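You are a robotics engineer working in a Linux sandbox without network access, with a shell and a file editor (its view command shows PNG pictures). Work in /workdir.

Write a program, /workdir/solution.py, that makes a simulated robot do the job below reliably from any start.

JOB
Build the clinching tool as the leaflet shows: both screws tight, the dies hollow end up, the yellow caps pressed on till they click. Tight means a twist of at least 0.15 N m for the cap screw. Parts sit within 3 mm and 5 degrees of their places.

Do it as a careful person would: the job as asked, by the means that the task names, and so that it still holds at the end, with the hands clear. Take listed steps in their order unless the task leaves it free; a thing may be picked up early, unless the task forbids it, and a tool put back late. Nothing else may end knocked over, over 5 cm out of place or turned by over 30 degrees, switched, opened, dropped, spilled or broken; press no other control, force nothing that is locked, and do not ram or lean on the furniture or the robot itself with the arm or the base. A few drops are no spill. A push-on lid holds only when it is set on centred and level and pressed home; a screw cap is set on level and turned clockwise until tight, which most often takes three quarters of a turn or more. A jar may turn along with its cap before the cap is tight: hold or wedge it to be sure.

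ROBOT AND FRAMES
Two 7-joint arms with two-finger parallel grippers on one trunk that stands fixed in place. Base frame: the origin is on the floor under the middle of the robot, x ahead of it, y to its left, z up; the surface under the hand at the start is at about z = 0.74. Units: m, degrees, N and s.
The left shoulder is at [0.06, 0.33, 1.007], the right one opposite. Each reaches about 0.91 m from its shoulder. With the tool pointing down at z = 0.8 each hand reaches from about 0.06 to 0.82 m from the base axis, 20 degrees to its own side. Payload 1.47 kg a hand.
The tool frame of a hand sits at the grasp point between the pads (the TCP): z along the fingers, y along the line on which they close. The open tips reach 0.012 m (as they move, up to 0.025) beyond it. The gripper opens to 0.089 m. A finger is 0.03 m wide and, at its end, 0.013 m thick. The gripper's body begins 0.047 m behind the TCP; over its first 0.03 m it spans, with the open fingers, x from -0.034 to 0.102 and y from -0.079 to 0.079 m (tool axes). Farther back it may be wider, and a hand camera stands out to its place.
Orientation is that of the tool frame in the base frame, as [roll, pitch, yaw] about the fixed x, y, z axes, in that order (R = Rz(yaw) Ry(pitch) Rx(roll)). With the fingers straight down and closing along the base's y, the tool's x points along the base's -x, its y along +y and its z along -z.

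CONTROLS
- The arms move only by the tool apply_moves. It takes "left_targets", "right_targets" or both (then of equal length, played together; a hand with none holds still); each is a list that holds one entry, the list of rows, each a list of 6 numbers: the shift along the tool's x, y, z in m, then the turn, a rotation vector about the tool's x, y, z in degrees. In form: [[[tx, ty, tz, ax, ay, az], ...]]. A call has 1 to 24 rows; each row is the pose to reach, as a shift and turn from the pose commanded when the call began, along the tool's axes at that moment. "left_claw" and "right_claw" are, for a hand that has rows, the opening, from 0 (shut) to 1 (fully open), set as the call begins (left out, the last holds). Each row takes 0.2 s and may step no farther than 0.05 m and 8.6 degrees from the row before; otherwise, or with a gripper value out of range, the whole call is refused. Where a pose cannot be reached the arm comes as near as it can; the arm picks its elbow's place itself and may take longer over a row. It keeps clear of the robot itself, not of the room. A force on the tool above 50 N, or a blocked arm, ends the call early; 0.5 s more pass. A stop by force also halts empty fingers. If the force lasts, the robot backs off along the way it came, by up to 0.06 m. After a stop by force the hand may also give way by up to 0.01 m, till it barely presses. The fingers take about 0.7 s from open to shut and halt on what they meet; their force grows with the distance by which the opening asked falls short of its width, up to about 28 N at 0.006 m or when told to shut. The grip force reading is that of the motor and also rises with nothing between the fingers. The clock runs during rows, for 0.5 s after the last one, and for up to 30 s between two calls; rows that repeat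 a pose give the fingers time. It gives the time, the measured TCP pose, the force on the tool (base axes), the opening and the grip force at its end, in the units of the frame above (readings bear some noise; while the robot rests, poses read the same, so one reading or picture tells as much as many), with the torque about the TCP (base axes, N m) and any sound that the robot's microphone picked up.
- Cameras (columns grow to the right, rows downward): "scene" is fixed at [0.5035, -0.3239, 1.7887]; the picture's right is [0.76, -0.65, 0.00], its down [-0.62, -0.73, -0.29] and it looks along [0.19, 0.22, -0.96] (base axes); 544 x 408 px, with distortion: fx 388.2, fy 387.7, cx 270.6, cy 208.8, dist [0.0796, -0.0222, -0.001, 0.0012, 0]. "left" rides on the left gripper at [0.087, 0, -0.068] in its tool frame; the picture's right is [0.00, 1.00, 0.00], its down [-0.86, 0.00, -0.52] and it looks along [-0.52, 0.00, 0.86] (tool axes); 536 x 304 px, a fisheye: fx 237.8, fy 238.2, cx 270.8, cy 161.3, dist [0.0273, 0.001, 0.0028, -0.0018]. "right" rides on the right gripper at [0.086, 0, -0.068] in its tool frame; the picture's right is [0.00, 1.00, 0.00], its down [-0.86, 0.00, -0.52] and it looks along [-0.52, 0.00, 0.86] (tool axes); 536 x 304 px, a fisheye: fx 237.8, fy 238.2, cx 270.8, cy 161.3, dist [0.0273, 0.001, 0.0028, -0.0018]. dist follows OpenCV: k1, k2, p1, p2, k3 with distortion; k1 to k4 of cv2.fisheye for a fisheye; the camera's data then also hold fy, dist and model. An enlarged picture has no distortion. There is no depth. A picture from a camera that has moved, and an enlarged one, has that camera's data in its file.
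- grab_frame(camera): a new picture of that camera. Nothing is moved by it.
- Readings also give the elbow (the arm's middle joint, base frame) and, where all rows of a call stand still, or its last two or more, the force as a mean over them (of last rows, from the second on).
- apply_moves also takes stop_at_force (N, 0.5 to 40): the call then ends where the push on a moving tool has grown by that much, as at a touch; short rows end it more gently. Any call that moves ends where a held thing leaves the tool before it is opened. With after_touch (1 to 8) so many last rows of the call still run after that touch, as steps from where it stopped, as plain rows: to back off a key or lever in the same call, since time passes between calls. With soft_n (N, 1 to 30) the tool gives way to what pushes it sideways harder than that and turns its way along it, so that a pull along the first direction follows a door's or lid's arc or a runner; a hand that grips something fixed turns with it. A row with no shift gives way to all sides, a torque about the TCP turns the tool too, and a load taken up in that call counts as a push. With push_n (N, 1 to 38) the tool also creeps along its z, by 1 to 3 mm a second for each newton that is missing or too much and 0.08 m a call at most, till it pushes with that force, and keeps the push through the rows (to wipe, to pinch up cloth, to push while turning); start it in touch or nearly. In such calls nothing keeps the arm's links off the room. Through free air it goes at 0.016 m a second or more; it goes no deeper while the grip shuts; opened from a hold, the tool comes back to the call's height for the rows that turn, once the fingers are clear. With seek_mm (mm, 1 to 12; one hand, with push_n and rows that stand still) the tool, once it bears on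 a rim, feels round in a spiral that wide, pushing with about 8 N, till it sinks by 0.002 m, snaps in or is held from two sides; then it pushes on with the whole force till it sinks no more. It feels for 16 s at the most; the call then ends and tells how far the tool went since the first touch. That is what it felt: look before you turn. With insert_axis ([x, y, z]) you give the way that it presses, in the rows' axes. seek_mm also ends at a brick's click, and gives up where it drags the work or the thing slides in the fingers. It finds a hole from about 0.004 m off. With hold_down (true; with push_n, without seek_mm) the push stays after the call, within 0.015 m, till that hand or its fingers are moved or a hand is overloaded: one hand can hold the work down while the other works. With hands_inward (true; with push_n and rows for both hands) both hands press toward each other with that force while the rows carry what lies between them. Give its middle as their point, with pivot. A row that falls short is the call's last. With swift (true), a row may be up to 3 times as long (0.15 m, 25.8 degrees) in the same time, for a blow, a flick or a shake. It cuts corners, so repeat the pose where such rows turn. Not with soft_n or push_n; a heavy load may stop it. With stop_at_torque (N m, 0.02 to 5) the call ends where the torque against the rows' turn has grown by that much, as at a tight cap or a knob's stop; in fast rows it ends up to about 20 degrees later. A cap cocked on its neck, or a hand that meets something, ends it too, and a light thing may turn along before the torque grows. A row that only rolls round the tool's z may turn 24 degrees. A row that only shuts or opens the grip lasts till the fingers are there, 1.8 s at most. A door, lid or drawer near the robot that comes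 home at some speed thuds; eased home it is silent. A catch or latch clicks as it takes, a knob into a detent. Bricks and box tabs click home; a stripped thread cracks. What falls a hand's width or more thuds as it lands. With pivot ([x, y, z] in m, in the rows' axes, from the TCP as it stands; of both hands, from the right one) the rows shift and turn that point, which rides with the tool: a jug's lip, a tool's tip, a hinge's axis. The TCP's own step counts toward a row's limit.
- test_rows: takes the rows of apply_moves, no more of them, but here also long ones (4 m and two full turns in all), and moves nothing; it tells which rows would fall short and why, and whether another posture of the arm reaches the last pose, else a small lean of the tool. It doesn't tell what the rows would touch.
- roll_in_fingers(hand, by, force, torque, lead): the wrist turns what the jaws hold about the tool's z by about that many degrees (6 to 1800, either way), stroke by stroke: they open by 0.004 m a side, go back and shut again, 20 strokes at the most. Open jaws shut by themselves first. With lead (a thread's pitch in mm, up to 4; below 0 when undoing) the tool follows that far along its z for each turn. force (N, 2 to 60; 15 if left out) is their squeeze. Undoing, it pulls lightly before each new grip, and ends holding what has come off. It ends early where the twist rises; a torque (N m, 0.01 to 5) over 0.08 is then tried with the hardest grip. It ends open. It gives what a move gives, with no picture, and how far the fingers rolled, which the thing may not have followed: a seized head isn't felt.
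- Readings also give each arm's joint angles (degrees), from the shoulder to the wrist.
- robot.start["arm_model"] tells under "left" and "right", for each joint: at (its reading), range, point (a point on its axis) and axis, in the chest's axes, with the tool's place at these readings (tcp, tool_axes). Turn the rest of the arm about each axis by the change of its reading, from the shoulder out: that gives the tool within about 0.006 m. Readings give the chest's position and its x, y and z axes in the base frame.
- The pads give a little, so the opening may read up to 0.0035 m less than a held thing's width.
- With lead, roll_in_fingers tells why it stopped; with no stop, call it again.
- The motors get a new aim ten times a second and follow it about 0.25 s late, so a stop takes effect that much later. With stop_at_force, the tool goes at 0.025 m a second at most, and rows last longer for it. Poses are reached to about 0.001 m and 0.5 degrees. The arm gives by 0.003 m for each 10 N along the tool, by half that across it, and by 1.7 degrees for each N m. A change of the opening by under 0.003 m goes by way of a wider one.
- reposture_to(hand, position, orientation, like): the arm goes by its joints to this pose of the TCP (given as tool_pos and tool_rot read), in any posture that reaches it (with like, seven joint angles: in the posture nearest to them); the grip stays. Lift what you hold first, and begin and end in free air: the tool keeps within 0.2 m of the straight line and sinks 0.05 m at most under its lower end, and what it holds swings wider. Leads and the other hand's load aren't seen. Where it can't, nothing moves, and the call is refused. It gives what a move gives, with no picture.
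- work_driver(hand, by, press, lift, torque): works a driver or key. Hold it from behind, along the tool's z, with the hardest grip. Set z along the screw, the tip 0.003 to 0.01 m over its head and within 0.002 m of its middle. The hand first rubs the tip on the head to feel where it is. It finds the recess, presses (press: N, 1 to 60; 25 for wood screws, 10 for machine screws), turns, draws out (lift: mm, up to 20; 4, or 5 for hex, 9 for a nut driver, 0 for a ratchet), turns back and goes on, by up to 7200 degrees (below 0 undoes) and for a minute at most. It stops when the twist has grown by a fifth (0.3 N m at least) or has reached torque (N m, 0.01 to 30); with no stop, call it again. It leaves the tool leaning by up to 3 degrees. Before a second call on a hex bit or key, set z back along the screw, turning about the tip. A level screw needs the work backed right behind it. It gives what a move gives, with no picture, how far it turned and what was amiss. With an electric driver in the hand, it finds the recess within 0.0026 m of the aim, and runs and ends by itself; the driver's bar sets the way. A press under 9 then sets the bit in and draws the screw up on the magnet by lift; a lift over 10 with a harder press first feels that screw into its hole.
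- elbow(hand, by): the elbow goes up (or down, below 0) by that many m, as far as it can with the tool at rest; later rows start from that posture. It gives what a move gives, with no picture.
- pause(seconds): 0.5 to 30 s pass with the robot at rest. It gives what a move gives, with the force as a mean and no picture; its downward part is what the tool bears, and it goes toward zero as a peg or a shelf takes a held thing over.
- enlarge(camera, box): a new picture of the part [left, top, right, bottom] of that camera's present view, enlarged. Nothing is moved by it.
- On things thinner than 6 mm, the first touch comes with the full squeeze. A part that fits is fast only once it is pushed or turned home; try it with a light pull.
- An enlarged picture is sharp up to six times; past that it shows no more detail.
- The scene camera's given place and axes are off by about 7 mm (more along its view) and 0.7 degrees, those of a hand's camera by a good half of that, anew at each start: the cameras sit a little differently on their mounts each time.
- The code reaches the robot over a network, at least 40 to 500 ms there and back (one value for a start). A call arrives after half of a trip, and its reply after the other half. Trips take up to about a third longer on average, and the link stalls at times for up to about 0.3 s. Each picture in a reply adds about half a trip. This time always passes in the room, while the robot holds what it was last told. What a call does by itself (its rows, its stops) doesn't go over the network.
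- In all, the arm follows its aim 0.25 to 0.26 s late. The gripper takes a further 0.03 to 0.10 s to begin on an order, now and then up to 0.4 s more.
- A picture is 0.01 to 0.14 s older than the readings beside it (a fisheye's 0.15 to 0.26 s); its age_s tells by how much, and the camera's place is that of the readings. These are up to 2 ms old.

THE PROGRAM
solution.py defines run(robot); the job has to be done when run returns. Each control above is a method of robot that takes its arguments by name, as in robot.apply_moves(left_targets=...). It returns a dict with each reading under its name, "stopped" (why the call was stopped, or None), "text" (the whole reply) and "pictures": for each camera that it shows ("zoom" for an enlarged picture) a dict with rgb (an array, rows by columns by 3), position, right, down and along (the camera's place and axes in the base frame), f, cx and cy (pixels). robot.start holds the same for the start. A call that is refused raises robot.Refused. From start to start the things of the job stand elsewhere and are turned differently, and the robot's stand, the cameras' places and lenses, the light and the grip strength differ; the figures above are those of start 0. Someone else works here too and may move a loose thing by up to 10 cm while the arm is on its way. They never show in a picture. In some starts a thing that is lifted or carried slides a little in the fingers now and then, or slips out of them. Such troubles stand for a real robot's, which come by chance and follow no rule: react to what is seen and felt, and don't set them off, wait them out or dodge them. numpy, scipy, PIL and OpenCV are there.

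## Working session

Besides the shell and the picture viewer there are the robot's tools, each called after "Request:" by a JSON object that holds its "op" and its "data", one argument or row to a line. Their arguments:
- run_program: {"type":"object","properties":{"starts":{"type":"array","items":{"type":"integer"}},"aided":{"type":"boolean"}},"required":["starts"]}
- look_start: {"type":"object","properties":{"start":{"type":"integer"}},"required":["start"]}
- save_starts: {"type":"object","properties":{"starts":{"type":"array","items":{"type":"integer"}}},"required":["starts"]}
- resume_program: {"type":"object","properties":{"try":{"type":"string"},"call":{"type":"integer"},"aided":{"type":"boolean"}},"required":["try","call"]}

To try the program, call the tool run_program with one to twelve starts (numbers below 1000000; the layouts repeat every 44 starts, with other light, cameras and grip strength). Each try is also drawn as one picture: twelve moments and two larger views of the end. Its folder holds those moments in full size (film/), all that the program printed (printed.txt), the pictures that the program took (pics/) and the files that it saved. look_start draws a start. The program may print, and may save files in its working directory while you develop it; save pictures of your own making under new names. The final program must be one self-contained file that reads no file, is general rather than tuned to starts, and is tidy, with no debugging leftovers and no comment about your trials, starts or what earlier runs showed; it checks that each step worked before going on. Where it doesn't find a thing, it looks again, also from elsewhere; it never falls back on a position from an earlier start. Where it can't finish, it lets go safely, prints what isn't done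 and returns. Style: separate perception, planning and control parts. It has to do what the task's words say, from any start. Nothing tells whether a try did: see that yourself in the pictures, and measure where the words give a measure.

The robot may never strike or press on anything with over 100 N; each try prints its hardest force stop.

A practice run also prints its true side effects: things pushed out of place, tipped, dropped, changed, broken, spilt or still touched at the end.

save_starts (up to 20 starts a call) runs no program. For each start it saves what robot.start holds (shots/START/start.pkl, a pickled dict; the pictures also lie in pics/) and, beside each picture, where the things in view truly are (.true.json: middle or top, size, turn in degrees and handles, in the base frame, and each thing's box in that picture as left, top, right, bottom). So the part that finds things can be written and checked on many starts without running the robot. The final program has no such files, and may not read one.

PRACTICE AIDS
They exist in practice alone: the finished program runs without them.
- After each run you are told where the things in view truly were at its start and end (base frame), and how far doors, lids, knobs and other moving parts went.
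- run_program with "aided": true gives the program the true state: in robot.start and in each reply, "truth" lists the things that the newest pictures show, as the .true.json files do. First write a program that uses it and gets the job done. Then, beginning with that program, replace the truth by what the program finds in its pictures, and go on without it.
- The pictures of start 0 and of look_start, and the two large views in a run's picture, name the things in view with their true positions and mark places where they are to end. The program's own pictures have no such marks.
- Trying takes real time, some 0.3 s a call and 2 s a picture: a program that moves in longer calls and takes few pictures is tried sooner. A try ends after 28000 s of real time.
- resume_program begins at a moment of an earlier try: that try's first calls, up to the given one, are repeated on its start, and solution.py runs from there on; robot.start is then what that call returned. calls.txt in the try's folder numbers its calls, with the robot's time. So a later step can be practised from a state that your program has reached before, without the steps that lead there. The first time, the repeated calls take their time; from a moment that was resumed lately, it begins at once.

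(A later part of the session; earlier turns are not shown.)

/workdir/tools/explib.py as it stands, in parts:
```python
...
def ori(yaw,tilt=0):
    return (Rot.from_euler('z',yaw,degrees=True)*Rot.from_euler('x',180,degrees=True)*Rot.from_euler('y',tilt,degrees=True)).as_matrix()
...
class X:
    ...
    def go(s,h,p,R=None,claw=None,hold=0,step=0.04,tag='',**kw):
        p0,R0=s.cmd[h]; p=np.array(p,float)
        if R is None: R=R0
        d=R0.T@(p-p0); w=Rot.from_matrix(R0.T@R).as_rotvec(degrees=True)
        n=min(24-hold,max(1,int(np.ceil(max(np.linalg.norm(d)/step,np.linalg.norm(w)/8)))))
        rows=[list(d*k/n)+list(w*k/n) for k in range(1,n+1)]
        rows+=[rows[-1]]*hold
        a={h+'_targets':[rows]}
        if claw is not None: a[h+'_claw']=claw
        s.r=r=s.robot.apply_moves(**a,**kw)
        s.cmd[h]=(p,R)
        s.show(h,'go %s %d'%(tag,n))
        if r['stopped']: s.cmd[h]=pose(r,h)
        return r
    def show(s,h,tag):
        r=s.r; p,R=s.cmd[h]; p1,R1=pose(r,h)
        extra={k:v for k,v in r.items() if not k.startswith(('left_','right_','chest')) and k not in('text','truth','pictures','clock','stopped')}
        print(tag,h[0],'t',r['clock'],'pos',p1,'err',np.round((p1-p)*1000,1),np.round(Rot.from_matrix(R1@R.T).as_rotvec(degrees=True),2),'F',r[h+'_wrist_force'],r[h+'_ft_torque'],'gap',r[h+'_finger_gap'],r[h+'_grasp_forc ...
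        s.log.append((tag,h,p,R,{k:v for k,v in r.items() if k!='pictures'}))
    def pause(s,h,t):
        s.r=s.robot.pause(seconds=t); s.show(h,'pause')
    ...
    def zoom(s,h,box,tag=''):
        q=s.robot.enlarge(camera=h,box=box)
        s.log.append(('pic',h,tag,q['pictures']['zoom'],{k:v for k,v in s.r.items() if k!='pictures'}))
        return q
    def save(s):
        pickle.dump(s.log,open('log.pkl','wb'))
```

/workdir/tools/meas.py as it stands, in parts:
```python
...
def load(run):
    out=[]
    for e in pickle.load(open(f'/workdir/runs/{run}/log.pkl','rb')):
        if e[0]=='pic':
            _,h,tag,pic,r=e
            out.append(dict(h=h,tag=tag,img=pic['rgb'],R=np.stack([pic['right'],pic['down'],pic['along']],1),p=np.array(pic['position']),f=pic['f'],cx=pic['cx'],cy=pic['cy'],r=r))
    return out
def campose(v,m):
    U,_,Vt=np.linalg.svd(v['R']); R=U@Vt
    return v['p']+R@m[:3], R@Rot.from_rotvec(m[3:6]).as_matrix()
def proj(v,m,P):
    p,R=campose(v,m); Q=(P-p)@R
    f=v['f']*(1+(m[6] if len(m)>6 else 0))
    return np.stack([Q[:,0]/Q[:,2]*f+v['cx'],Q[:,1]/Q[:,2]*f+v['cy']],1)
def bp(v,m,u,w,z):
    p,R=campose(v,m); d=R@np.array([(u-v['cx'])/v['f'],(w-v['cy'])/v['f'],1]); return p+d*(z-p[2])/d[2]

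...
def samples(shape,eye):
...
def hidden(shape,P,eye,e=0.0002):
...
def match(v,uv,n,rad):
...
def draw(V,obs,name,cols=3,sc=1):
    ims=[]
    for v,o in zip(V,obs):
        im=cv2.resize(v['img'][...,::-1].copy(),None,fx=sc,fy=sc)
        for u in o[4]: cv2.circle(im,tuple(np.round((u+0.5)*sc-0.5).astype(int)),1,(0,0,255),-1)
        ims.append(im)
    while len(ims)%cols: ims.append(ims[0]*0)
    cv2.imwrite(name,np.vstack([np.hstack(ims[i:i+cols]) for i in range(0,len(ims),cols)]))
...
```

```bash
cd /workdir; cat >> tools/meas.py <<'EOF'
def fitcam(V,shape,t,R,m0,rads=(6,3,2,2),prior=(0.002,0.005)):
    """per-view camera correction, analytic"""
    out=[]
    for v in V:
        m=m0.copy()
        for rad in rads:
            p,Rc=campose(v,m); eye=(p-t)@R
            P,T,F=samples(shape,eye); W=P@R.T+t
            uv=proj(v,m,W); d=proj(v,m,W+1e-4*T@R.T)-uv; L=np.linalg.norm(d,axis=1); d/=L[:,None]+1e-12
            ok=F&~hidden(shape,P,eye)&(uv>4).all(1)&(uv<531).all(1)&(L>0.25*np.median(L))
            n=np.stack([-d[:,1],d[:,0]],1)[ok]; W=W[ok]; uv=uv[ok]
            off,good=match(v,uv,n,rad); n,W,off=n[good],W[good],off[good]
            Q=(W-p)@Rc; a=v['f']/Q[:,2:]*np.c_[n,-(n*Q[:,:2]).sum(1)/Q[:,2]]
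            J=-np.c_[a,np.cross(Q,a)]; dx=np.zeros(6); Pm=np.diag(1/np.repeat(prior,3)**2)
            for it in range(5):
                w=1/(1+((off-J@dx)/max(0.3,rad/6))**2)/0.3**2
                dx=np.linalg.solve(J.T@(J*w[:,None])+Pm,J.T@(w*off)-Pm@(m[:6]-m0[:6]))
            m[:6]+=dx
        out.append((m,np.median(np.abs(off-J@dx))*1.48))
    return out
EOF
cat > tmp/b4.py <<'EOF'
import sys; sys.path.insert(0,'/workdir/tools')
from meas import *
V=load('006_start14')
H=0.024
shape=[('box',(-.118,-.0563,0.003),(.118,.0563,H),40)]+[('ring',s*q,0,H,r,1) for s in(-1,1) for q,r in((.086,.0082),(.041,.004))]
t=np.array([0.4709,0.0002,0.7409]);R=Rot.from_euler('z',1.5734).as_matrix()
m0=np.array([-0.0001,-0.0014,-0.0037,0.0076,0.004,-0.0029])
for v,(m,s) in zip(V,fitcam(V,shape,t,R,m0)):
    # where the nominal camera would place the base centre
    c=t+[0,0,H]; uv=proj(v,m,c[None])[0]; e=bp(v,m0,*uv,c[2])-c
    print(v['tag'],v['p'],np.round(e*1000,2),np.round(m*1000,2),round(s,2))
EOF
time python3 tmp/b4.py
```

```text
now [0.4747 0.0007 0.9629] [-0.53 -0.29  0.  ] [-0.61 -2.34 -7.6   5.72  4.95 -2.65] 0.25
later [0.4747 0.0006 0.9629] [-0.54 -0.46  0.  ] [-0.87 -2.32 -7.76  5.91  5.39 -2.63] 0.24
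now [0.4757 0.0003 0.9645] [-0.16 -0.38  0.  ] [-0.78 -2.13 -7.77  5.07  5.38 -2.65] 0.18
later [0.4757 0.0003 0.9645] [-0.14 -0.46  0.  ] [-0.93 -2.12 -7.73  5.02  5.69 -2.54] 0.19
now [0.4752 0.0012 0.9645] [-0.32 -0.51  0.  ] [-1.04 -2.11 -7.53  5.92  5.87 -2.73] 0.23
later [0.4752 0.0011 0.9646] [-0.35 -0.45  0.  ] [-0.84 -2.13 -7.54  5.95  5.23 -2.59] 0.23
now [ 0.4754 -0.0004  0.9635] [-0.39 -0.25  0.  ] [-0.65 -2.16 -7.52  5.98  5.46 -2.89] 0.26
later [ 0.4754 -0.0004  0.9635] [-0.38 -0.13  0.  ] [-0.6  -2.1  -7.57  6.25  5.8  -2.83] 0.24
now [ 0.4739 -0.0011  0.9633] [-0.35 -0.38  0.  ] [-0.79 -2.43 -7.8   4.38  5.52 -2.48] 0.2
later [ 0.4739 -0.0011  0.9633] [-0.29 -0.52  0.  ] [-0.91 -2.38 -7.75  4.32  5.41 -2.49] 0.2
now [ 0.4759 -0.0014  0.9649] [-0.2  -0.63  0.  ] [-0.98 -2.33 -7.76  4.31  5.26 -2.54] 0.21
later [ 0.4759 -0.0014  0.9649] [-0.19 -0.57  0.  ] [-0.97 -2.18 -7.81  4.98  5.49 -2.65] 0.2
now [ 0.4762 -0.0017  0.9644] [-0.18 -0.61  0.  ] [-1.03 -2.05 -7.83  5.57  5.62 -2.79] 0.2
later [ 0.4762 -0.0017  0.9644] [-0.19 -0.66  0.  ] [-1.06 -2.15 -7.78  5.13  5.53 -2.77] 0.18
later [0.4758 0.0001 0.9647] [-0.34 -0.51  0.  ] [-0.98 -2.04 -7.86  6.34  5.73 -2.64] 0.23
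later [ 0.4753 -0.0003  0.965 ] [-0.37 -0.28  0.  ] [-0.68 -2.23 -7.81  5.59  5.48 -2.74] 0.26
later [ 0.4752 -0.0006  0.9654] [-0.38 -0.33  0.  ] [-0.79 -2.01 -7.44  6.67  5.71 -2.7 ] 0.2
later [ 0.4755 -0.0002  0.9648] [-0.44 -0.41  0.  ] [-0.84 -2.13 -7.93  6.31  5.56 -2.74] 0.21
zoomtest [ 0.4755 -0.0002  0.9649] [-0.51 -0.43  0.  ] [-0.84 -2.62 -7.5   4.34  5.44 -2.83] 0.21
zoomtest [ 0.4755 -0.0002  0.9649] [-0.41 -0.36  0.  ] [-0.74 -2.49 -7.81  4.46  5.35 -2.57] 0.14
zoomtest [ 0.4755 -0.0002  0.9648] [-0.49 -0.41  0.  ] [ 0.02 -2.35 -7.55  5.54  1.46 -2.25] 0.18
zoomtest [ 0.4755 -0.0002  0.9649] [-0.55 -0.42  0.  ] [-1.62 -2.53 -7.52  4.93  9.24 -2.27] 0.19
zoomtest [ 0.4755 -0.0002  0.9649] [-0.45 -0.43  0.  ] [-1.78 -2.49 -7.48  4.63  9.98 -2.33] 0.13
real	0m2.751s
user	0m1.823s
sys	0m1.014s
```

```bash
cd /workdir; cat >> tools/meas.py <<'EOF'
def gnfit(V,x0,shape_fn,pose_fn,mount_fn,prior,rads=(8,5,3,2,2),vprior=(0.0004,0.0003)):
    """global params by finite differences + analytic per-view nuisance"""
    x=np.array(x0,float); nx=len(x); nv=len(V); y=np.zeros((nv,6))
    pri=np.r_[np.broadcast_to(prior,nx),np.tile(np.repeat(vprior,3),nv)]
    for rad in rads:
        Js=[];rs=[];obs=[]
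        for i,v in enumerate(V):
            def mm(x):
                m=np.array(mount_fn(x,i),float); m[:6]+=y[i]; return m
            m=mm(x); t,R=pose_fn(x,i); p,Rc=campose(v,m); eye=(p-t)@R; sh=shape_fn(x)
            P,T,F=samples(sh,eye); W=P@R.T+t
            uv=proj(v,m,W); d=proj(v,m,W+1e-4*T@R.T)-uv; L=np.linalg.norm(d,axis=1); d/=L[:,None]+1e-12
            ok=F&~hidden(sh,P,eye)&(uv>4).all(1)&(uv<531).all(1)&(L>0.25*np.median(L))
            n=np.stack([-d[:,1],d[:,0]],1); idx=np.nonzero(ok)[0]
            off,good=match(v,uv[idx],n[idx],rad); idx=idx[good]; off=off[good]; n=n[idx]
            obs.append((0,0,0,0,uv[ok]))
            J=np.zeros((len(idx),nx+6*nv))
            for k in range(nx):
                xx=x.copy(); xx[k]+=1e-6; t2,R2=pose_fn(xx,i)
                J[:,k]=((proj(v,mm(xx),samples(shape_fn(xx),eye)[0][idx]@R2.T+t2)-uv[idx])*n).sum(1)/1e-6
            Q=(W[idx]-p)@Rc; a=v['f']/Q[:,2:]*np.c_[n,-(n*Q[:,:2]).sum(1)/Q[:,2]]
            J[:,nx+6*i:nx+6*i+6]=-np.c_[a,np.cross(Q,a)]
            Js.append(J); rs.append(off)
        J=np.vstack(Js); r=np.concatenate(rs); dx=np.zeros(J.shape[1]); cur=np.r_[x-x0,y.ravel()]
        for it in range(6):
            w=1/(1+((r-J@dx)/max(0.3,rad/6))**2)/0.7**2
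            dx=np.linalg.solve(J.T@(J*w[:,None])+np.diag(1/pri**2),J.T@(w*r)-cur/pri**2)
        x+=dx[:nx]; y+=dx[nx:].reshape(-1,6)
    return x,np.median(np.abs(r-J@dx))*1.48,obs,y
EOF
cat > tmp/b5.py <<'EOF'
import sys; sys.path.insert(0,'/workdir/tools')
from meas import *
from explib import pose as rpose
V=load('004_start14')+[v for v in load('005_start14') if v['tag']=='base']+load('006_start14')[-7:]
def shape(x):
    L,W,H,fl,fw,fh,a,ra,b,rb,rl,ri,ro,rh=x[:14]
    return [('box',(-L,-W,fh),(L,W,H),24),('box',(-fl,-fw,0),(fl,fw,fh),24),('box',(-rl,ri,H),(rl,ro,H+rh),8),('box',(-rl,-ro,H),(rl,-ri,H+rh),8)]+[('ring',s*q,0,H,r,1) for s in(-1,1) for q,r in((a,ra),(b,rb))]
x0=np.r_[0.118,0.056,0.025,0.144,0.062,0.003,0.086,0.008,0.041,0.004,0.041,0.021,0.029,0.006, 0.4709,0.0002,0.74,1.5734,[-0.0001,-0.0014,-0.0057,0.0076,0.004,-0.0029],[0,-0.0011,0.0058,-0.0116,0.0066,-0.0013],-0.015,-0.033]
pose=lambda x,i:(x[14:17],Rot.from_euler('z',x[17]).as_matrix())
mount=lambda x,i:np.r_[x[18:24],x[30]] if V[i]['h']=='left' else np.r_[x[24:30],x[31]]
pr=np.full(32,0.02); pr[16]=1e-5
x,s,obs,y=gnfit(V,x0,shape,pose,mount,pr,rads=(6,4,3,2,2))
print(x[:14]*1000,x[14:18],x[18:24],x[24:30],x[30:],s)
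for v,yy in zip(V,y):
    p,R=rpose(v['r'],v['h']); d=(v['p']-p)@R-[0.0875 if v['h']=='left' else 0.086,0,-0.068]
    print(v['h'],np.round(yy*1000,2),'  moved',np.round(d@R.T@v['R']*1000,1))
draw(V[1:7],obs[1:7],'tmp/a.png')
EOF
time python3 tmp/b5.py
```

```text
[115.6472  55.3136  24.4983 140.1972  60.3992   2.7253  84.453    8.0672  40.219    3.9355  40.1653  20.5118  28.4904   5.703 ] [0.4702 0.0001 0.74   1.5708] [-0.0006 -0.002  -0.003   0.0045  0.0054  0.0001] [-0.0001 -0.      0.0041 -0.0094  0.0071  0.0009] [-0.0024 -0.0028] 0.14478085487572342
left [ 0.    0.32 -0.1  -0.05  0.03 -0.  ]   moved [ 0.  -0.8  0.3]
left [-0.14  0.38 -0.3  -0.05 -0.04 -0.18]   moved [ 0.2 -0.6  0.7]
left [ 0.71  0.01  0.19  0.05  0.12 -0.02]   moved [-0.8 -0.1  0.2]
left [ 0.92 -0.79 -0.19  0.16  0.06  0.21]   moved [-1.5  1.   0.7]
left [ 0.55 -0.39  0.22  0.   -0.16  0.18]   moved [-1.  -0.2  0.1]
left [-0.1   0.    0.32  0.    0.02  0.05]   moved [ 0.3 -0.3 -0.2]
left [-0.59 -0.3  -0.13  0.   -0.06  0.26]   moved [ 0.9 -0.1  0.1]
left [-0.6   0.1  -0.21 -0.06 -0.11 -0.23]   moved [ 1.2 -0.1  0.7]
left [ 0.32  0.54 -0.27 -0.09  0.1   0.04]   moved [-0.2 -0.7  0.6]
right [ 0.13 -0.44 -0.01  0.12  0.05  0.01]   moved [-0.2  0.2 -0.1]
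right [-0.06 -0.17  0.31  0.02  0.05 -0.01]   moved [-0.1  0.1 -0.4]
right [ 0.64  0.34  0.19 -0.09  0.1  -0.17]   moved [-0.4 -0.5 -0.2]
right [ 0.53  1.11  0.24 -0.24  0.01 -0.14]   moved [-0.4 -0.8 -0.3]
right [ 0.43  0.05 -0.51 -0.14  0.08  0.18]   moved [-0.6 -0.3  0.1]
right [-0.14 -0.54 -0.43  0.13  0.    0.09]   moved [ 0.1 -0.   0.2]
right [-0.63 -0.52 -0.1   0.16 -0.15  0.18]   moved [0.1 0.2 0.1]
right [-0.69 -0.09  0.23  0.09 -0.04 -0.11]   moved [ 0.2 -0.3 -0.3]
right [ 0.32  0.03  0.2  -0.04  0.03 -0.32]   moved [-0.5  0.1 -0.2]
left [-0.22  0.08 -0.06  0.03 -0.   -0.14]   moved [ 0.5 -0.2  0.6]
left [ 0.99 -0.79  0.    0.22  0.09  0.07]   moved [-1.5  1.1  0.4]
left [-0.41 -0.47 -0.02  0.14 -0.12  0.15]   moved [ 0.5 -0.  -0.1]
left [-0.52 -0.03 -0.05 -0.06 -0.06 -0.16]   moved [ 1.3 -0.   0.5]
right [ 0.08 -0.34  0.33  0.05  0.07 -0.09]   moved [-0.3 -0.2 -0.3]
right [ 0.34  1.19 -0.01 -0.27 -0.05 -0.02]   moved [-0.3 -0.9 -0.2]
right [-0.27 -0.54 -0.55  0.15 -0.09  0.43]   moved [ 0.  -0.1  0.1]
right [-0.67 -0.09  0.1   0.06 -0.05 -0.04]   moved [ 0.  -0.1 -0. ]
left [-0.07  0.28  0.46 -0.04  0.03 -0.03]   moved [ 0.1 -0.6  0.2]
left [-0.15  0.2  -0.03 -0.04  0.   -0.05]   moved [ 0.3 -0.5  0.6]
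left [-0.17  0.14  0.12 -0.06 -0.02 -0.08]   moved [ 0.3 -0.5  0.5]
left [-0.09  0.24  0.05 -0.05  0.03 -0.03]   moved [ 0.3 -0.5  0.5]
left [-0.12  0.15 -0.08 -0.04 -0.03 -0.  ]   moved [ 0.3 -0.5  0.6]
left [-0.16  0.12  0.02 -0.03  0.03  0.04]   moved [ 0.3 -0.5  0.5]
left [-0.13  0.2   0.05 -0.04  0.07 -0.09]   moved [ 0.3 -0.5  0.5]
real	0m17.132s
user	0m15.936s
sys	0m3.502s
```

```bash
cd /workdir; cat > tmp/b6.py <<'EOF'
import sys; sys.path.insert(0,'/workdir/tools')
from meas import *
from explib import pose as rpose
A=load('004_start14')+load('005_start14')
for h in('left','right'):
    V=[v for v in A if v['h']==h]
    J=[];r=[]
    for v in V:
        p,R=rpose(v['r'],h); J.append(np.c_[R,np.eye(3)]); r.append(v['p']-p)
    x=np.linalg.lstsq(np.vstack(J),np.concatenate(r),rcond=None)[0]
    res=(np.concatenate(r)-np.vstack(J)@x).reshape(-1,3)*1000
    print(h,x*1000,res.std(0))
    for v,e in list(zip(V,res))[:30]:
        p,R=rpose(v['r'],h); print(v['tag'],p,np.round(e,1),np.round(v['r'][h+'_joint angles']).astype(int))
EOF
python3 tmp/b6.py
```

```text
left [ 86.4187   0.0326 -67.7259   1.3498  -0.3993   0.2975] [0.2033 0.2172 0.2155]
base [ 0.4254 -0.0001  0.9668] [0.3 0.4 0.1] [-43 -68  76 129  61  57   6]
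base [ 0.4234 -0.0008  0.8872] [ 0.1  0.2 -0.3] [-44 -69  87 133  70  48   5]
base [0.442  0.031  0.9079] [-0.2  0.1  0.3] [-50 -41  79 138  82  51 -81]
base [0.4647 0.0115 0.9123] [ 0.1  0.1 -0.2] [ -82  -34  101  114   57   72 -114]
base [ 0.479  -0.0319  0.9066] [ 0.2 -0.2 -0.2] [-80 -53  98  98  54  79 -52]
base [0.4968 0.0001 0.9073] [ 0.1  0.1 -0. ] [-82 -60  91 100  61  84   0]
base [0.4694 0.0086 0.9122] [ 0.   0.4 -0. ] [-71 -70  83 108  62  83  40]
base [ 0.4112 -0.0404  0.9183] [ 0.   0.  -0.1] [-52 -73  88 110  37  67  68]
base [0.3886 0.0261 0.9129] [0.1 0.1 0.2] [-15 -28  69 161  10  -8  29]
base [0.4318 0.0078 0.8859] [-0.3 -0.  -0.2] [-45 -65  88 134  69  44   4]
base [0.4729 0.0184 0.911 ] [0.2 0.1 0.2] [ -86  -30  106  113   53   68 -113]
base [0.5425 0.0068 0.9136] [-0.1 -0.  -0.1] [-104  -57  104   78   56   95    4]
base [ 0.4204 -0.033   0.9197] [ 0.1 -0.1  0.2] [-52 -74  88 111  38  66  66]
screw [0.3389 0.2366 0.8738] [ 0.1 -0.2  0.4] [ 24 -49  -8 181 -42  23  55]
screw [0.4456 0.2392 0.8817] [0.1 0.2 0.2] [ 48   4 -37 126   6  65   9]
screw [0.389  0.1683 0.8816] [ 0.1  0.  -0.3] [ 56  -6 -24 136 -15  60 -36]
die [0.5284 0.1482 0.8806] [-0.1  0.2  0.4] [ 52  20 -29 108  -3  63 -53]
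die [0.5867 0.2202 0.8819] [-0.2  0.1  0. ] [ 40  35 -38  89  22  79  -2]
die [0.478  0.2179 0.8769] [0.3 0.1 0.1] [ 48 -12 -38 152 -63  14  69]
rack [0.5321 0.2955 0.9255] [-0.1 -0.2 -0.1] [ 55 -16 -54 146 -46  18  41]
rack [0.612  0.2468 0.947 ] [-0.3 -0.2  0.1] [ 138  -32 -116   97  -31   70  -20]
pillar [0.5839 0.461  0.9536] [ 0.2 -0.4 -0.2] [ 106    0 -118  129  -33   28   56]
pillar [0.6714 0.537  0.9333] [-0.2 -0.6 -0. ] [ 147  -62 -136   34  -31  103   32]
pillar [0.6043 0.5668 0.9327] [ 0.4  0.2 -0.4] [ 117  -37 -132   84  -14   72   75]
pillar [0.5256 0.5081 0.928 ] [-0.4 -0.1  0.1] [ 104    1 -127  129   16   39  126]
block [0.706  0.3861 0.933 ] [-0.2 -0.1  0. ] [ 158  -49 -140   58  -38   88  144]
block [0.7079 0.3347 0.92  ] [-0.1 -0.1 -0.3] [ 155  -37 -135   90  -64   67  103]
block [0.6442 0.3645 0.9118] [-0.2  0.1  0.2] [ 125  -20 -134  121 -114    4   96]
right [ 86.5086   0.0306 -67.7433  -0.5003   0.1173   0.1486] [0.1633 0.2077 0.1257]
base [0.4243 0.001  0.9678] [-0.2  0.1 -0.1] [-38 -50  78 131  42  43  18]
base [0.4214 0.0007 0.8872] [-0.1  0.   0.2] [-43 -48  92 136  50  31  17]
base [ 0.4425 -0.0303  0.908 ] [0.1 0.  0. ] [-22  -9  59 141  52  23 -66]
base [ 0.4645 -0.0109  0.9117] [ 0.  -0.   0.1] [-22  16  56 118   9  48 -83]
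base [0.4785 0.0317 0.9073] [-0.2 -0.  -0.1] [  9  23  37 102 -16  60  -8]
base [ 0.4977 -0.      0.908 ] [-0.1 -0.1 -0.1] [ 14  20  26 104 -10  59  44]
base [ 0.4698 -0.009   0.9116] [-0.1  0.3  0. ] [ 22  12  21 112 -17  56  92]
base [0.4123 0.0413 0.9191] [ 0.2 -0.1  0.1] [ 42  18  22 109 -48  74 126]
base [ 0.3887 -0.0252  0.9119] [-0.3  0.2 -0.1] [ 29 -13  12 150 -91  12 108]
base [0.4318 0.0072 0.8876] [0.1 0.3 0.2] [-46 -48  94 134  48  30  18]
base [ 0.473  -0.0041  0.9116] [ 0.1  0.1 -0.1] [ -96  -20  122  113   44   61 -106]
base [0.5424 0.0077 0.9143] [ 0.1 -0.1  0. ] [-107  -52  114   76   48   91    9]
base [0.4208 0.0475 0.919 ] [ 0.2  0.2 -0.2] [-54 -76  88 107  40  69  66]
spring [ 0.2958 -0.0512  0.8785] [-0.1  0.2  0.1] [  0 -44  69 160  28  28  43]
spring [ 0.4029 -0.05    0.8843] [-0.1  0.2  0.1] [-25  21  65 118 -10  65  46]
spring [0.3453 0.0202 0.8855] [0.1 0.  0. ] [ -9  32  72 112 -35  77  -1]
plate [ 0.4928 -0.0933  0.8971] [-0.   0.4 -0.1] [-25  34  71 107 -44  78 -28]
plate [ 0.4924 -0.2153  0.9195] [ 0.   0.1 -0. ] [-84  57  96 130 -34  54 -57]
plate [ 0.5508 -0.179   0.9316] [-0.2 -0.2 -0. ] [-41  21  65 110 -22  63  33]
plate [ 0.4941 -0.2656  0.8963] [0.  0.1 0. ] [-56  -2  58 131  21  51  78]
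plate [ 0.4926 -0.1986  0.9201] [ 0.1 -0.1 -0. ] [-49   7  72 122 -18  61 123]
rest [ 0.5676 -0.3512  0.9275] [-0.1  0.1  0.1] [-61  20  64 112 -20  61 102]
rest [ 0.5318 -0.2918  0.9219] [ 0.3 -0.2 -0.2] [-108   25  110  144  -62   26   50]
rest [ 0.626  -0.2911  0.9262] [0.1 0.1 0.4] [-46  37  65  95 -36  71  26]
cap [ 0.3181 -0.3084  0.9106] [ 0.4 -0.2  0.3] [ 28 -80 -30 181 -46  55  35]
cap [ 0.472  -0.3073  0.909 ] [-0.2 -0.9  0.1] [ 64  16 -66 116  14  76  -9]
cap [ 0.3774 -0.1936  0.915 ] [ 0.3 -0.2 -0. ] [ 84 -18 -51 135 -24  71 -34]
key [ 0.4981 -0.2647  0.9693] [-0.2  0.1  0. ] [ 79   4 -65 114 -10  73 -64]
key [ 0.5917 -0.378   0.9619] [-0.2  0.1 -0.1] [ 35  44 -64  76  31  99 -26]
key [ 0.4439 -0.3788  1.0049] [-0.1 -0.1 -0. ] [ 122   50 -139  149   51   54  -46]
```

```bash
cd /workdir; cat > tmp/b7.py <<'EOF'
import sys; sys.path.insert(0,'/workdir/tools')
from meas import *
from explib import pose as rpose
V=load('004_start14')+[v for v in load('005_start14') if v['tag']=='base']+load('006_start14')[-7:]
if sys.argv[1]=='tool':
    for v in V:
        p,R=rpose(v['r'],v['h']); v['p']=p+R@[0.0865,0,-0.0678]
def shape(x):
    L,W,H,fl,fw,fh,a,ra,b,rb,rl,ri,ro,rh=x[:14]
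    return [('box',(-L,-W,fh),(L,W,H),24),('box',(-fl,-fw,0),(fl,fw,fh),24),('box',(-rl,ri,H),(rl,ro,H+rh),8),('box',(-rl,-ro,H),(rl,-ri,H+rh),8)]+[('ring',s*q,0,H,r,1) for s in(-1,1) for q,r in((a,ra),(b,rb))]
x0=np.r_[0.115,0.055,0.0245,0.14,0.06,0.003,0.084,0.008,0.04,0.004,0.04,0.0205,0.0285,0.006, 0.4702,0.0001,0.74,1.5708,[-0.0006,-0.002,-0.003,0.0045,0.0054,0.0001],[0,0,0.0041,-0.0094,0.0071,0.0009],0,0, 0.4702,0.0001,0.74,1.5708]
pose=lambda x,i:(x[14:17],Rot.from_euler('z',x[17]).as_matrix()) if V[i]['h']=='left' else (x[32:35],Rot.from_euler('z',x[35]).as_matrix())
mount=lambda x,i:np.r_[x[18:24],x[30]] if V[i]['h']=='left' else np.r_[x[24:30],x[31]]
pr=np.full(36,0.02)
x,s,obs,y=gnfit(V,x0,shape,pose,mount,pr,rads=(6,4,3,2,2))
print(x[:14]*1000,x[14:18],x[32:],x[18:24]*1000,x[24:30]*1000,x[30:32],s,sep='\n')
print(y.std(0)*1000, np.abs(y).max(0)*1000)
EOF
python3 tmp/b7.py cam; python3 tmp/b7.py tool
```

```text
[115.3029  55.1494  24.1011 139.8418  60.2517   2.2724  84.2018   8.0432  40.0993   3.9235  40.0456  20.4504  28.4071   5.6826]
[ 0.471  -0.0001  0.7411  1.5716]
[0.4693 0.0004 0.7412 1.5699]
[-0.4814 -2.6103 -3.1424  4.458   5.4752 -0.7543]
[-0.4482  0.6278  4.2036 -9.3201  7.0083  1.7318]
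[-0.002  -0.0029]
0.14567748705449873
[0.0993 0.0837 0.1611 0.0638 0.0721 0.145 ] [0.2609 0.2133 0.4332 0.1369 0.2712 0.3214]
[115.2779  55.1378  24.1027 139.7978  60.2368   2.3061  84.1834   8.0415  40.0905   3.9225  40.0372  20.4467  28.4013   5.6789]
[0.4697 0.0002 0.741  1.5716]
[0.4697 0.0002 0.741  1.5699]
[-0.5024 -2.5566 -3.0856  4.5106  5.4869 -0.7184]
[-0.4557  0.6317  4.36   -9.3396  6.9892  1.7299]
[-0.0023 -0.0028]
0.14644495639135283
[0.1132 0.1121 0.1031 0.0592 0.068  0.1455] [0.2955 0.2726 0.2584 0.121  0.2581 0.3234]
```

```bash
cd /workdir; cat > tmp/b8.py <<'EOF'
import sys; sys.path.insert(0,'/workdir/tools')
from meas import *
from explib import pose as rpose
A=load('005_start14')
for v in A:
    p,R=rpose(v['r'],v['h']); v['p']=p+R@[0.0865,0,-0.0678]
M={'left':np.array([-0.5024,-2.5566,-3.0856,4.5106,5.4869,-0.7184,-2.3])/1000,'right':np.array([-0.4557,0.6317,4.36,-9.3396,6.9892,1.7299,-2.8])/1000}
ALLV=[];ALLO=[]
def run(tag,pose0,s0,shape,free=(1,1,0,0,0,0),rads=(10,6,4,3,2),tags=None):
    V=[v for v in A if v['tag'] in (tags or [tag])]
    R0=Rot.from_euler('xyz',pose0[3:],degrees=True).as_matrix()
    x0=np.r_[pose0[:3],0,0,0,np.array(s0)/1000]
    pr=np.r_[np.where(free,[0.003]*3+[0.03]*3,1e-6),np.full(len(s0),0.003)]
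    x,s,obs,y=gnfit(V,x0,lambda x:shape(*x[6:]),lambda x,i:(x[:3],Rot.from_rotvec(x[3:6]).as_matrix()@R0),lambda x,i:M[V[i]['h']],pr,rads=rads,vprior=(0.00015,0.0002))
    print(tag,x[:3],Rot.from_matrix(Rot.from_rotvec(x[3:6]).as_matrix()@R0).as_euler('xyz',degrees=True),np.round(x[6:]*1000,2),round(s,2))
    ALLV.extend(V[-2:]); ALLO.extend(obs[-2:])
run('screw',[0.372,0.247,0.74,0,0,0],[4,6.5,24,32],lambda a,b,c,d:[('cyl',0,0,a,0,c),('cyl',0,0,b,c,d)])
run('die',[0.511,0.225,0.74,0,0,0],[8,30,4.6],lambda a,b,c:[('cyl',0,0,a,0,b),('ring',0,0,b,c,1)])
run('pillar',[0.615,0.488,0.74,0,0,0],[8,16,18,23,8,97,5.3,104],lambda a,b,c,d,e,f,g,h:[('cyl',0,0,a,0,c),('cyl',0,0,b,c,d),('cyl',0,0,e,d,f),('ring',0,0,h,g,1)])
run('spring',[0.332,-0.05,0.74,0,0,0],[15.5,43,8.5],lambda a,b,c:[('cyl',0,0,a,0,b),('ring',0,0,b,c,1)])
run('cap',[0.323,-0.309,0.74,0,0,0],[13,20],lambda a,b:[('cyl',0,0,a,0,b)])
run('block',[0.73,0.37,0.74,0,0,-148],[54,20,18,40,4.4,14,8.3],lambda a,b,c,d,e,f,g:[('box',(-a,-b,0),(a,b,c))]+[('ring',s*q,0,c,r,1) for s in(-1,1) for q,r in((d,e),(f,g))],free=(1,1,0,0,0,1))
def plate(a,b,c,d,e,f,g,h,i,j,k,l):
    return [('box',(-a,-b,0),(a,b,c),24),('cyl',0,0,f,c,g)]+[('ring',s*d,0,z,e,fc) for s in(-1,1) for z,fc in((0,-1),(c,1))]+[('cyl',s*h,0,r,z0,z1) for s in(-1,1) for r,z0,z1 in((i,-j,0),(k,-l,-j))]
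R=Rot.from_euler('xyz',[111,0,3],degrees=True).as_matrix()
run('plate',list(np.array([0.493,-0.179,0.76])-R@[0,0,0.013])+[111,0,3],[104,22,14,84,8.3,10,43,14,5,9,2.5,17],plate,free=(1,)*6,rads=(14,10,6,4,3,2))
draw(ALLV[:6]+ALLV[-2:],ALLO[:6]+ALLO[-2:],'tmp/a.png',cols=4)
for tag,k,pts,z in [('rack',0,[(1247-856,610-428),(1246-856,692-428),(898-856,643-428),(1006-856,645-428),(1106-856,648-428),(1197-856,650-428)],0.76),('rack',0,[(1262-856,613-428)],0.743),('rest',1,[(24,971-856),(397,1143-856)],0.743),('rest',1,[(38,969-856),(80,1146-856),(340,969-856),(383,1146-856)],0.765),('key',2,[(1439-1284,1506-1284),(1560-1284,1506-1284)],0.743),('key',2,[(1466-1284,1518-1284),(1534-1284,1518-1284)],0.785)]:
    v=[v for v in A if v['tag']==tag][k]
    print(tag,[tuple(np.round(bp(v,M[v['h']],u/0.8,w/0.8,z)[:2],4).tolist()) for u,w in pts])
EOF
python3 tmp/b8.py
```

```text
screw [0.3716 0.2474 0.74  ] [-0.  0.  0.] [ 3.11  6.51 24.39 32.23] 0.4
die [0.5102 0.2252 0.74  ] [ 0.  0. -0.] [ 7.96 29.89  4.58] 0.22
pillar [0.6147 0.4886 0.74  ] [ 0. -0. -0.] [  7.89  15.63  19.54  24.73   7.97  96.41   4.96 104.39] 0.5
spring [ 0.3313 -0.0496  0.74  ] [-0. -0.  0.] [15.58 43.33  8.61] 0.66
cap [ 0.3225 -0.3089  0.74  ] [-0.  0.  0.] [13.  18.8] 0.24
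block [0.7297 0.3701 0.74  ] [  -0.       -0.     -147.7447] [54.05 19.87 18.28 40.01  4.42 14.01  8.32] 0.17
plate [ 0.4919 -0.164   0.7665] [111.2162   0.0009   3.3491] [103.97  21.75  15.7   84.15   8.48  11.02  44.59  14.03   5.35   6.03   2.47  13.98] 0.31
rack [(0.5947, 0.1923), (0.5457, 0.1914), (0.5698, 0.3999), (0.5702, 0.3355), (0.5699, 0.2758), (0.5701, 0.2215)]
rack [(0.5943, 0.1761)]
rest [(0.604, -0.2153), (0.5351, -0.365)]
rest [(0.6022, -0.2265), (0.5369, -0.2416), (0.6023, -0.3376), (0.5369, -0.354)]
key [(0.4567, -0.3483), (0.4565, -0.4114)]
key [(0.4549, -0.3642), (0.4548, -0.3955)]
```

View /workdir/tmp/a.png

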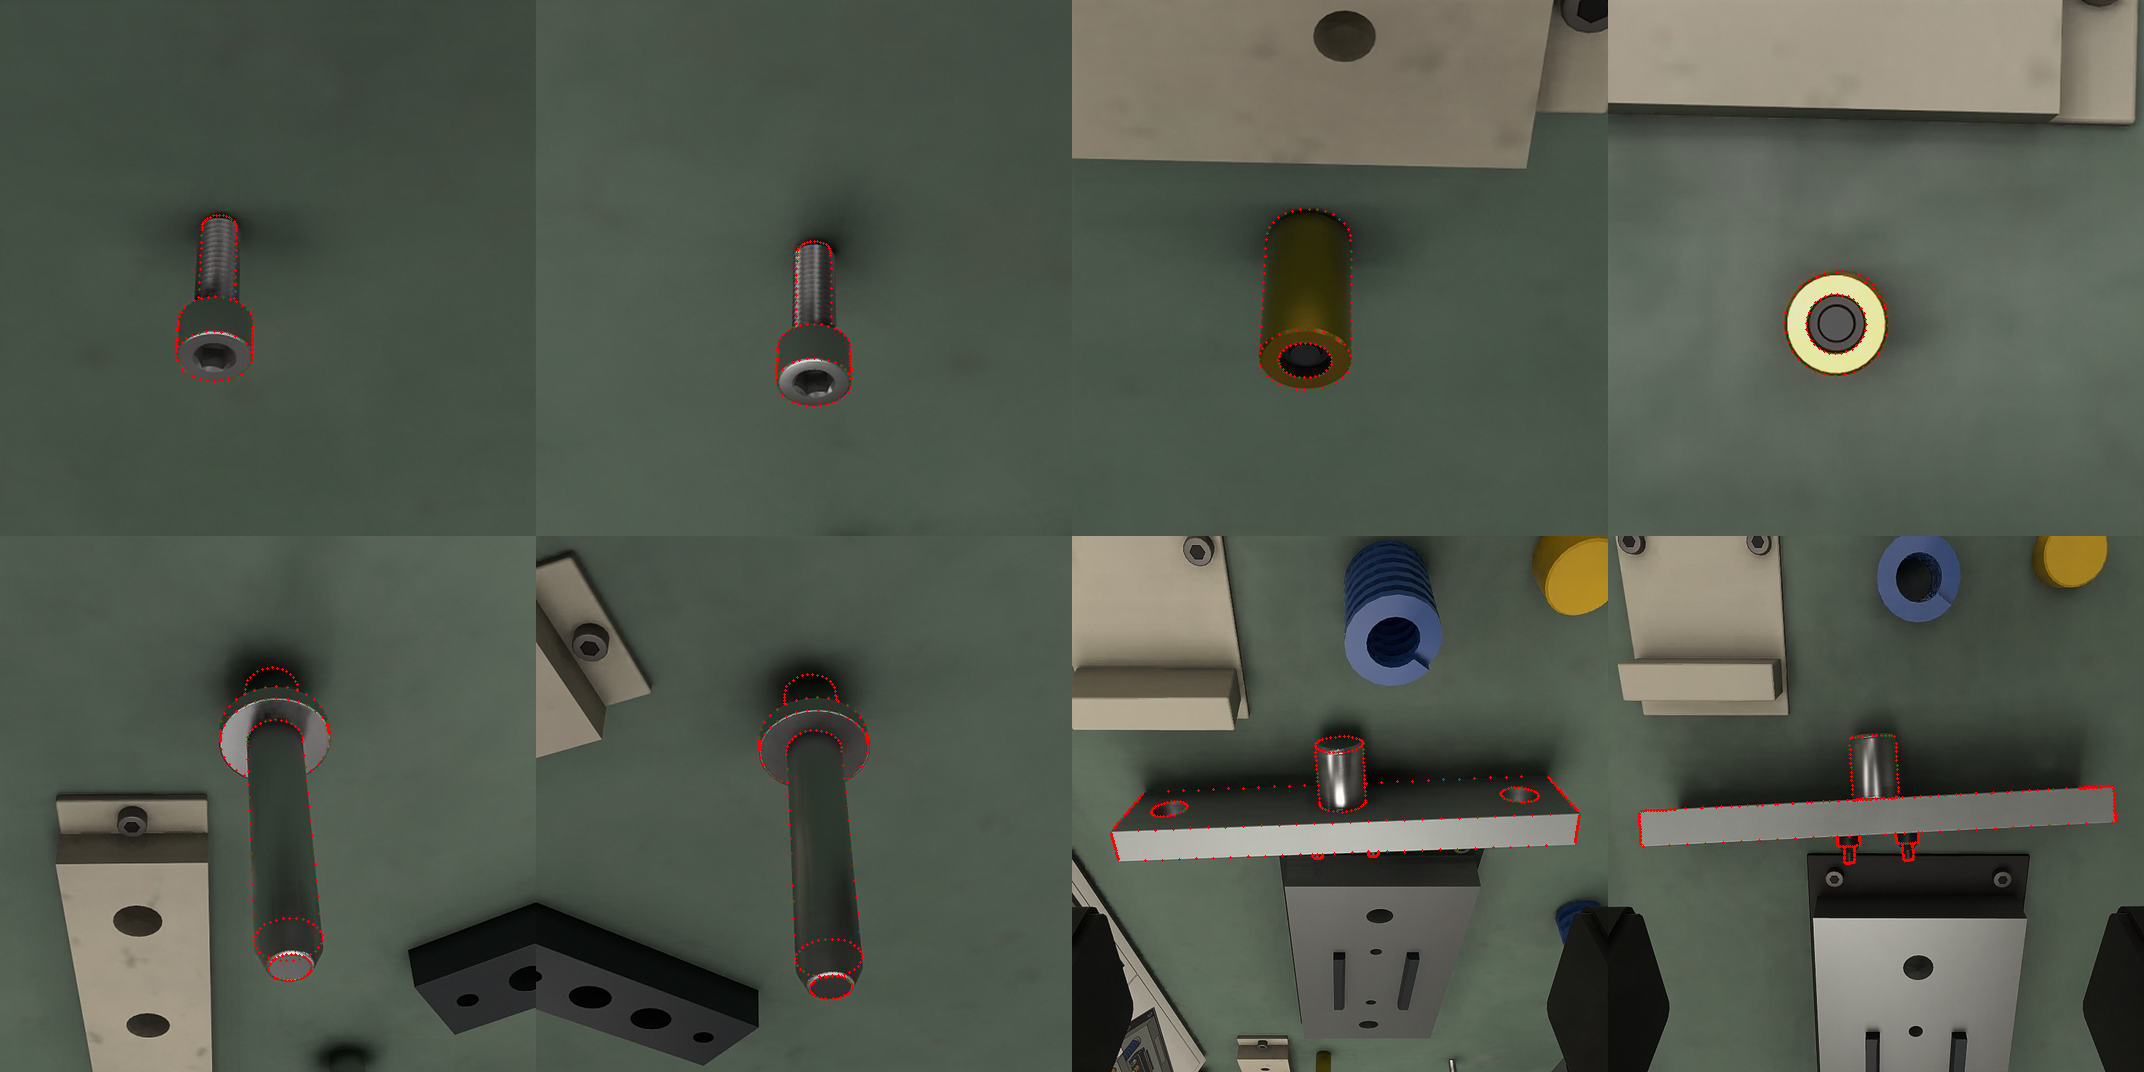

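```bash
cd /workdir; cat >> tools/explib.py <<'EOF'
def tip(gap): return 0.012+np.sqrt(0.055**2-(gap/2-0.0089)**2)-0.042
class Y(X):
    def show(s,h,tag):
        r=s.r; p,R=s.cmd[h]; p1,R1=pose(r,h)
        extra={k:v for k,v in r.items() if not k.startswith(('left_','right_','chest')) and 'allow a turn' not in k and k not in('text','truth','pictures','clock','stopped')}
        if any('out of reach' in k for k in extra): s.cmd[h]=pose(r,h)
        print(tag,h[0],'t%.0f'%r['clock'],'%.4f %.4f %.4f'%tuple(p1),'e %.1f %.1f %.1f'%tuple((p1-p)*1000),'| %.1f %.1f %.1f'%tuple(Rot.from_matrix(R1@R.T).as_rotvec(degrees=True)),'F %.1f %.1f %.1f'%tuple(r[h+'_wrist_force']),'T %.2f %.2f %.2f'%tuple(r[h+'_ft_torque']),'g %.1f %.0f'%(r[h+'_finger_gap']*1000,r[h+'_grasp_force']),r['stopped'] or '',extra or '')
        s.log.append((tag,h,p,R,{k:v for k,v in r.items() if k!='pictures'}))
    def trim(s,h,p,R,n=4,tol=0.00025):
        for k in range(n):
            p1,R1=pose(s.r,h); e=np.array(p)-p1
            if np.linalg.norm(e[:2])<tol and abs(e[2])<0.0006: break
            s.go(h,s.cmd[h][0]+e,R@R1.T@s.cmd[h][1],hold=1,tag=' trim%.1f'%(np.linalg.norm(e[:2])*1000))
        print('  trimmed',np.round((pose(s.r,h)[0]-p)*1000,1))
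    def rel(s,h,d,**kw): return s.go(h,s.cmd[h][0]+d,**kw)
    def claw(s,h,gap,hold=3): return s.rel(h,np.zeros(3),claw=gap/0.0889,hold=hold,tag='claw')
    def pick(s,h,xy,z,yaw,gap,tilt=0):
        R=ori(yaw,tilt)
        p=s.cmd[h][0]; s.go(h,[p[0],p[1],0.94]); s.go(h,[*xy,0.94],R,claw=gap/0.0889)
        s.go(h,[*xy,z+0.01],hold=1); s.go(h,[*xy,z],hold=1); s.trim(h,[*xy,z],R,n=2,tol=0.0004)
        s.claw(h,0); s.pp=pose(s.r,h); s.rel(h,[0,0,0.03],hold=2,tag='lift'); s.go(h,[*xy,0.94])
    def shot(s,h,tag): s.zoom(h,[170,104,370,304],tag)
    def pushrows(s,h,n=5,**kw):
        s.r=s.robot.apply_moves(**{h+'_targets':[[[0]*6]*n]},**kw); s.show(h,'push'); s.cmd[h]=pose(s.r,h)
    def like(s,h,p,R):
        az=np.degrees(np.arctan2(p[1]-(0.33 if h=='left' else -0.33),p[0]-0.06))
        s.r=s.robot.reposture_to(hand=h,position=list(p),orientation=list(Rot.from_matrix(R).as_euler('xyz',degrees=True)),like=[-az if h=='left' else az,-15,0,115,0,80,0])
        s.cmd[h]=(np.array(p),R); print(s.r[h+'_joint angles'],s.r['clock'])
EOF
cp tools/explib.py solution.py; cat >> solution.py <<'EOF'
def run(robot):
    x=Y(robot); t0=time.time()
    x.like('left',[0.45,0.35,1.0],ori(0)); x.like('right',[0.3,-0.6,1.05],ori(-40))
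    h='left'; B=np.array([0.4698,0.0002]); top=0.765
    # fingertip touch on the table
    x.go(h,[0.42,0.45,0.775],ori(0),claw=0.2,hold=2); x.go(h,[0.42,0.45,0.76],stop_at_force=3,step=0.001)
    x.go(h,[0.42,0.45,0.80],hold=1)
    z=0.74+0.008+tip(0.04)
    x.pick(h,[0.7297,0.3701],z,32.26,0.06)
    off=(np.array([0.7297,0.3701,0.74])-x.pp[0])@x.pp[1]; print('off',off)
    R=ori(-90); p=np.r_[B,top]-R@[off[0],0,off[2]]
    x.go(h,[*B,0.94],R); x.go(h,p+[0,0,0.02],hold=1); x.go(h,p+[0,0,0.009],hold=2); x.trim(h,p+[0,0,0.009],R); x.shot(h,'block')
    x.rel(h,[0,0,-0.012],step=0.001,stop_at_force=4); print('want',p)
    x.pause(h,0.5); x.claw(h,0.055); x.rel(h,[0,0,0.08],hold=3); x.zoom(h,[170,61,370,261],'placed')
    for S,yy in (([0.3716,0.2474],0.04),([0.346,0.351],-0.04)):
        z=0.74+0.0255+tip(0.013)
        x.pick(h,S,z,0,0.03)
        off=(np.r_[S,0.74]-x.pp[0])@x.pp[1]; print('off',off)
        R=ori(-70); p=np.r_[B+[0,yy],top+0.018]-R@[off[0],0,off[2]]
        x.go(h,[*p[:2],0.94],R); x.go(h,p+[0,0,0.015],hold=1); x.go(h,p+[0,0,0.003],hold=2); x.trim(h,p+[0,0,0.003],R); x.shot(h,'screw')
        x.rel(h,[0,0,-0.027],step=0.0012,stop_at_force=4); print('mouth at',p,'bottom',p[2]-0.018)
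        x.pause(h,0.5); x.shot(h,'screw in')
        for k in range(3):
            x.r=robot.roll_in_fingers(hand=h,by=1800,force=20,torque=0.25,lead=1.25); x.show(h,'roll'); x.cmd[h]=pose(x.r,h); print(x.r[h+'_joint angles'])
            x.shot(h,'rolled')
            if 'tight' in x.r['text'] or 'twist' in x.r['text']: break
        x.claw(h,0.03); x.rel(h,[0,0,0.08],hold=3); x.zoom(h,[170,61,370,261],'placed')
    x.save(); print('real',time.time()-t0)
EOF
```

```text
(no output)
```

Request:
{"op": "run_program", "data": {
  "starts": [14],
  "aided": true
}}

```text
start 14: the program ran to its end; ended at 317 s after 85 calls; force stops 0; side effects: none; picture: runs/007_start14/film.png
truly, at the start (base frame, m): die block middle [0.73, 0.37, 0.749], turned -148.0 degrees; clinch die middle [0.284, 0.328, 0.755], turned 116.0 degrees; guide pillar middle [0.615, 0.488, 0.792], turned -86.0 degrees; die spring middle [0.477, -0.276, 0.762], turned 143.0 degrees; clinch die middle [0.511, 0.225, 0.755], turned 163.0 degrees; guide pillar middle [0.655, 0.28, 0.792], turned -4.0 degrees; die spring middle [0.332, -0.05, 0.762], turned 32.0 degrees; punch plate middle [0.493, -0.179, 0.76], turned 3.0 degrees; cap screw middle [0.372, 0.247, 0.756], turned -7.0 degrees; stop cap middle [0.412, -0.286, 0.75], turned -140.0 degrees; cap screw middle [0.346, 0.351, 0.756], turned -178.0 degrees; stop cap middle [0.323, -0.309, 0.75], turned -98.0 degrees; t-handle hex key middle [0.44, -0.382, 0.811], turned -90.0 degrees; leaflet middle [0.74, 0.024, 0.873], turned -87.0 degrees
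truly, at the end (base frame, m): die block middle [0.47, 0.0, 0.774], turned 90.0 degrees; clinch die middle [0.284, 0.328, 0.755], turned 116.0 degrees; guide pillar middle [0.615, 0.488, 0.792], turned -86.0 degrees; die spring middle [0.477, -0.276, 0.762], turned 143.0 degrees; clinch die middle [0.511, 0.225, 0.755], turned 163.0 degrees; guide pillar middle [0.655, 0.28, 0.792], turned -4.0 degrees; die spring middle [0.332, -0.05, 0.762], turned 32.0 degrees; punch plate middle [0.493, -0.179, 0.76], turned 3.0 degrees; cap screw middle [0.47, 0.04, 0.775], turned -119.0 degrees; stop cap middle [0.412, -0.286, 0.75], turned -140.0 degrees; cap screw middle [0.346, 0.351, 0.756], turned -178.0 degrees; stop cap middle [0.323, -0.309, 0.75], turned -98.0 degrees; t-handle hex key middle [0.44, -0.382, 0.811], turned -90.0 degrees; leaflet middle [0.74, 0.024, 0.873], turned -87.0 degrees
trim1.1 22 l t298 0.3911 0.1726 0.9429 e -1.7 -1.9 1.5 | 0.3 0.2 164.4 F 0.6 0.4 0.4 T -0.03 0.03 -0.03 g 0.0 21  {'left hand out of reach, approached as far as the arm can': 'row 2 (row 2: joint 2, 7 at its end (1 is at the shoulder); short by 0.001 m and 8.0 degrees)'}
go  trim1.5 21 l t298 0.3900 0.1727 0.9427 e -2.1 -1.1 0.8 | 0.3 -0.1 163.8 F 0.5 -0.3 0.4 T 0.02 0.01 -0.02 g 0.0 20  {'left hand out of reach, approached as far as the arm can': 'row 1 (row 1: joint 2, 7 at its end (1 is at the shoulder); short by 0.001 m and 8.0 degrees)'}
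go  trim2.3 21 l t299 0.3896 0.1718 0.9441 e -2.5 -2.0 2.2 | 0.3 -0.1 163.2 F -0.5 0.1 -0.1 T 0.02 0.00 -0.02 g 0.0 21  {'left hand out of reach, approached as far as the arm can': 'row 1 (row 1: joint 2, 7 at its end (1 is at the shoulder); short by 0.001 m and 7.0 degrees)'}
go  trim3.2 21 l t300 0.3882 0.1716 0.9439 e -3.9 -2.2 2.0 | 0.3 -0.1 163.3 F 0.4 -0.7 -0.9 T 0.01 0.04 -0.02 g 0.0 20  {'left hand out of reach, approached as far as the arm can': 'row 1 (row 1: joint 2, 7 at its end (1 is at the shoulder); short by 0.001 m and 7.0 degrees)'}
  trimmed [-3.9 -2.2  2. ]
go  23 l t303 0.3872 0.1716 0.9373 e -1.0 0.0 20.4 | 0.4 0.1 0.0 F -0.1 0.0 0.9 T -0.01 0.00 0.02 g 0.0 20  {'left hand out of reach, approached as far as the arm can': 'row 8 (row 8: joint 2, 7 at its end (1 is at the shoulder); short by 0.003 m and 0.0 degrees)'}
mouth at [0.39207284 0.17375362 0.93894365] bottom 0.9209436536965618
pause l t304 0.3873 0.1716 0.9374 e 0.1 0.0 0.1 | 0.0 0.0 0.0 F 1.0 0.8 0.1 T 0.01 -0.03 -0.01 g 0.0 21  
roll l t307 0.3873 0.1716 0.9374 e 0.1 0.0 0.1 | 0.0 0.0 0.0 F -0.1 -0.3 -0.3 T -0.01 -0.02 -0.02 g 0.0 20 the jaws are shut, and hold nothing {'fingers rolled': 0.0, 'strokes': 0}
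[-30.7, 118.2, 138.2, 130.7, -82.5, 144.2, -175.5]
roll l t310 0.3873 0.1716 0.9374 e 0.0 0.0 0.0 | 0.0 0.0 0.0 F -0.3 0.2 0.5 T 0.03 -0.03 0.02 g 0.0 20 the jaws are shut, and hold nothing {'fingers rolled': 0.0, 'strokes': 0}
[-30.7, 118.2, 138.2, 130.7, -82.5, 144.2, -175.5]
roll l t312 0.3873 0.1716 0.9374 e 0.0 0.0 0.0 | 0.0 0.0 0.0 F 0.6 0.2 0.5 T 0.01 0.00 0.01 g 0.0 20 the jaws are shut, and hold nothing {'fingers rolled': 0.0, 'strokes': 0}
[-30.7, 118.2, 138.2, 130.7, -82.5, 144.2, -175.5]
go claw 1 l t314 0.3873 0.1716 0.9374 e 0.0 0.0 0.0 | 0.0 0.0 0.0 F -0.6 0.9 -0.1 T 0.00 0.02 -0.03 g 30.0 0  
go  3 l t316 0.3878 0.1713 1.0188 e 0.5 -0.3 1.4 | 0.0 0.0 0.0 F 0.6 0.1 1.0 T -0.01 0.02 0.04 g 30.0 0  
real 257.3240101337433
```

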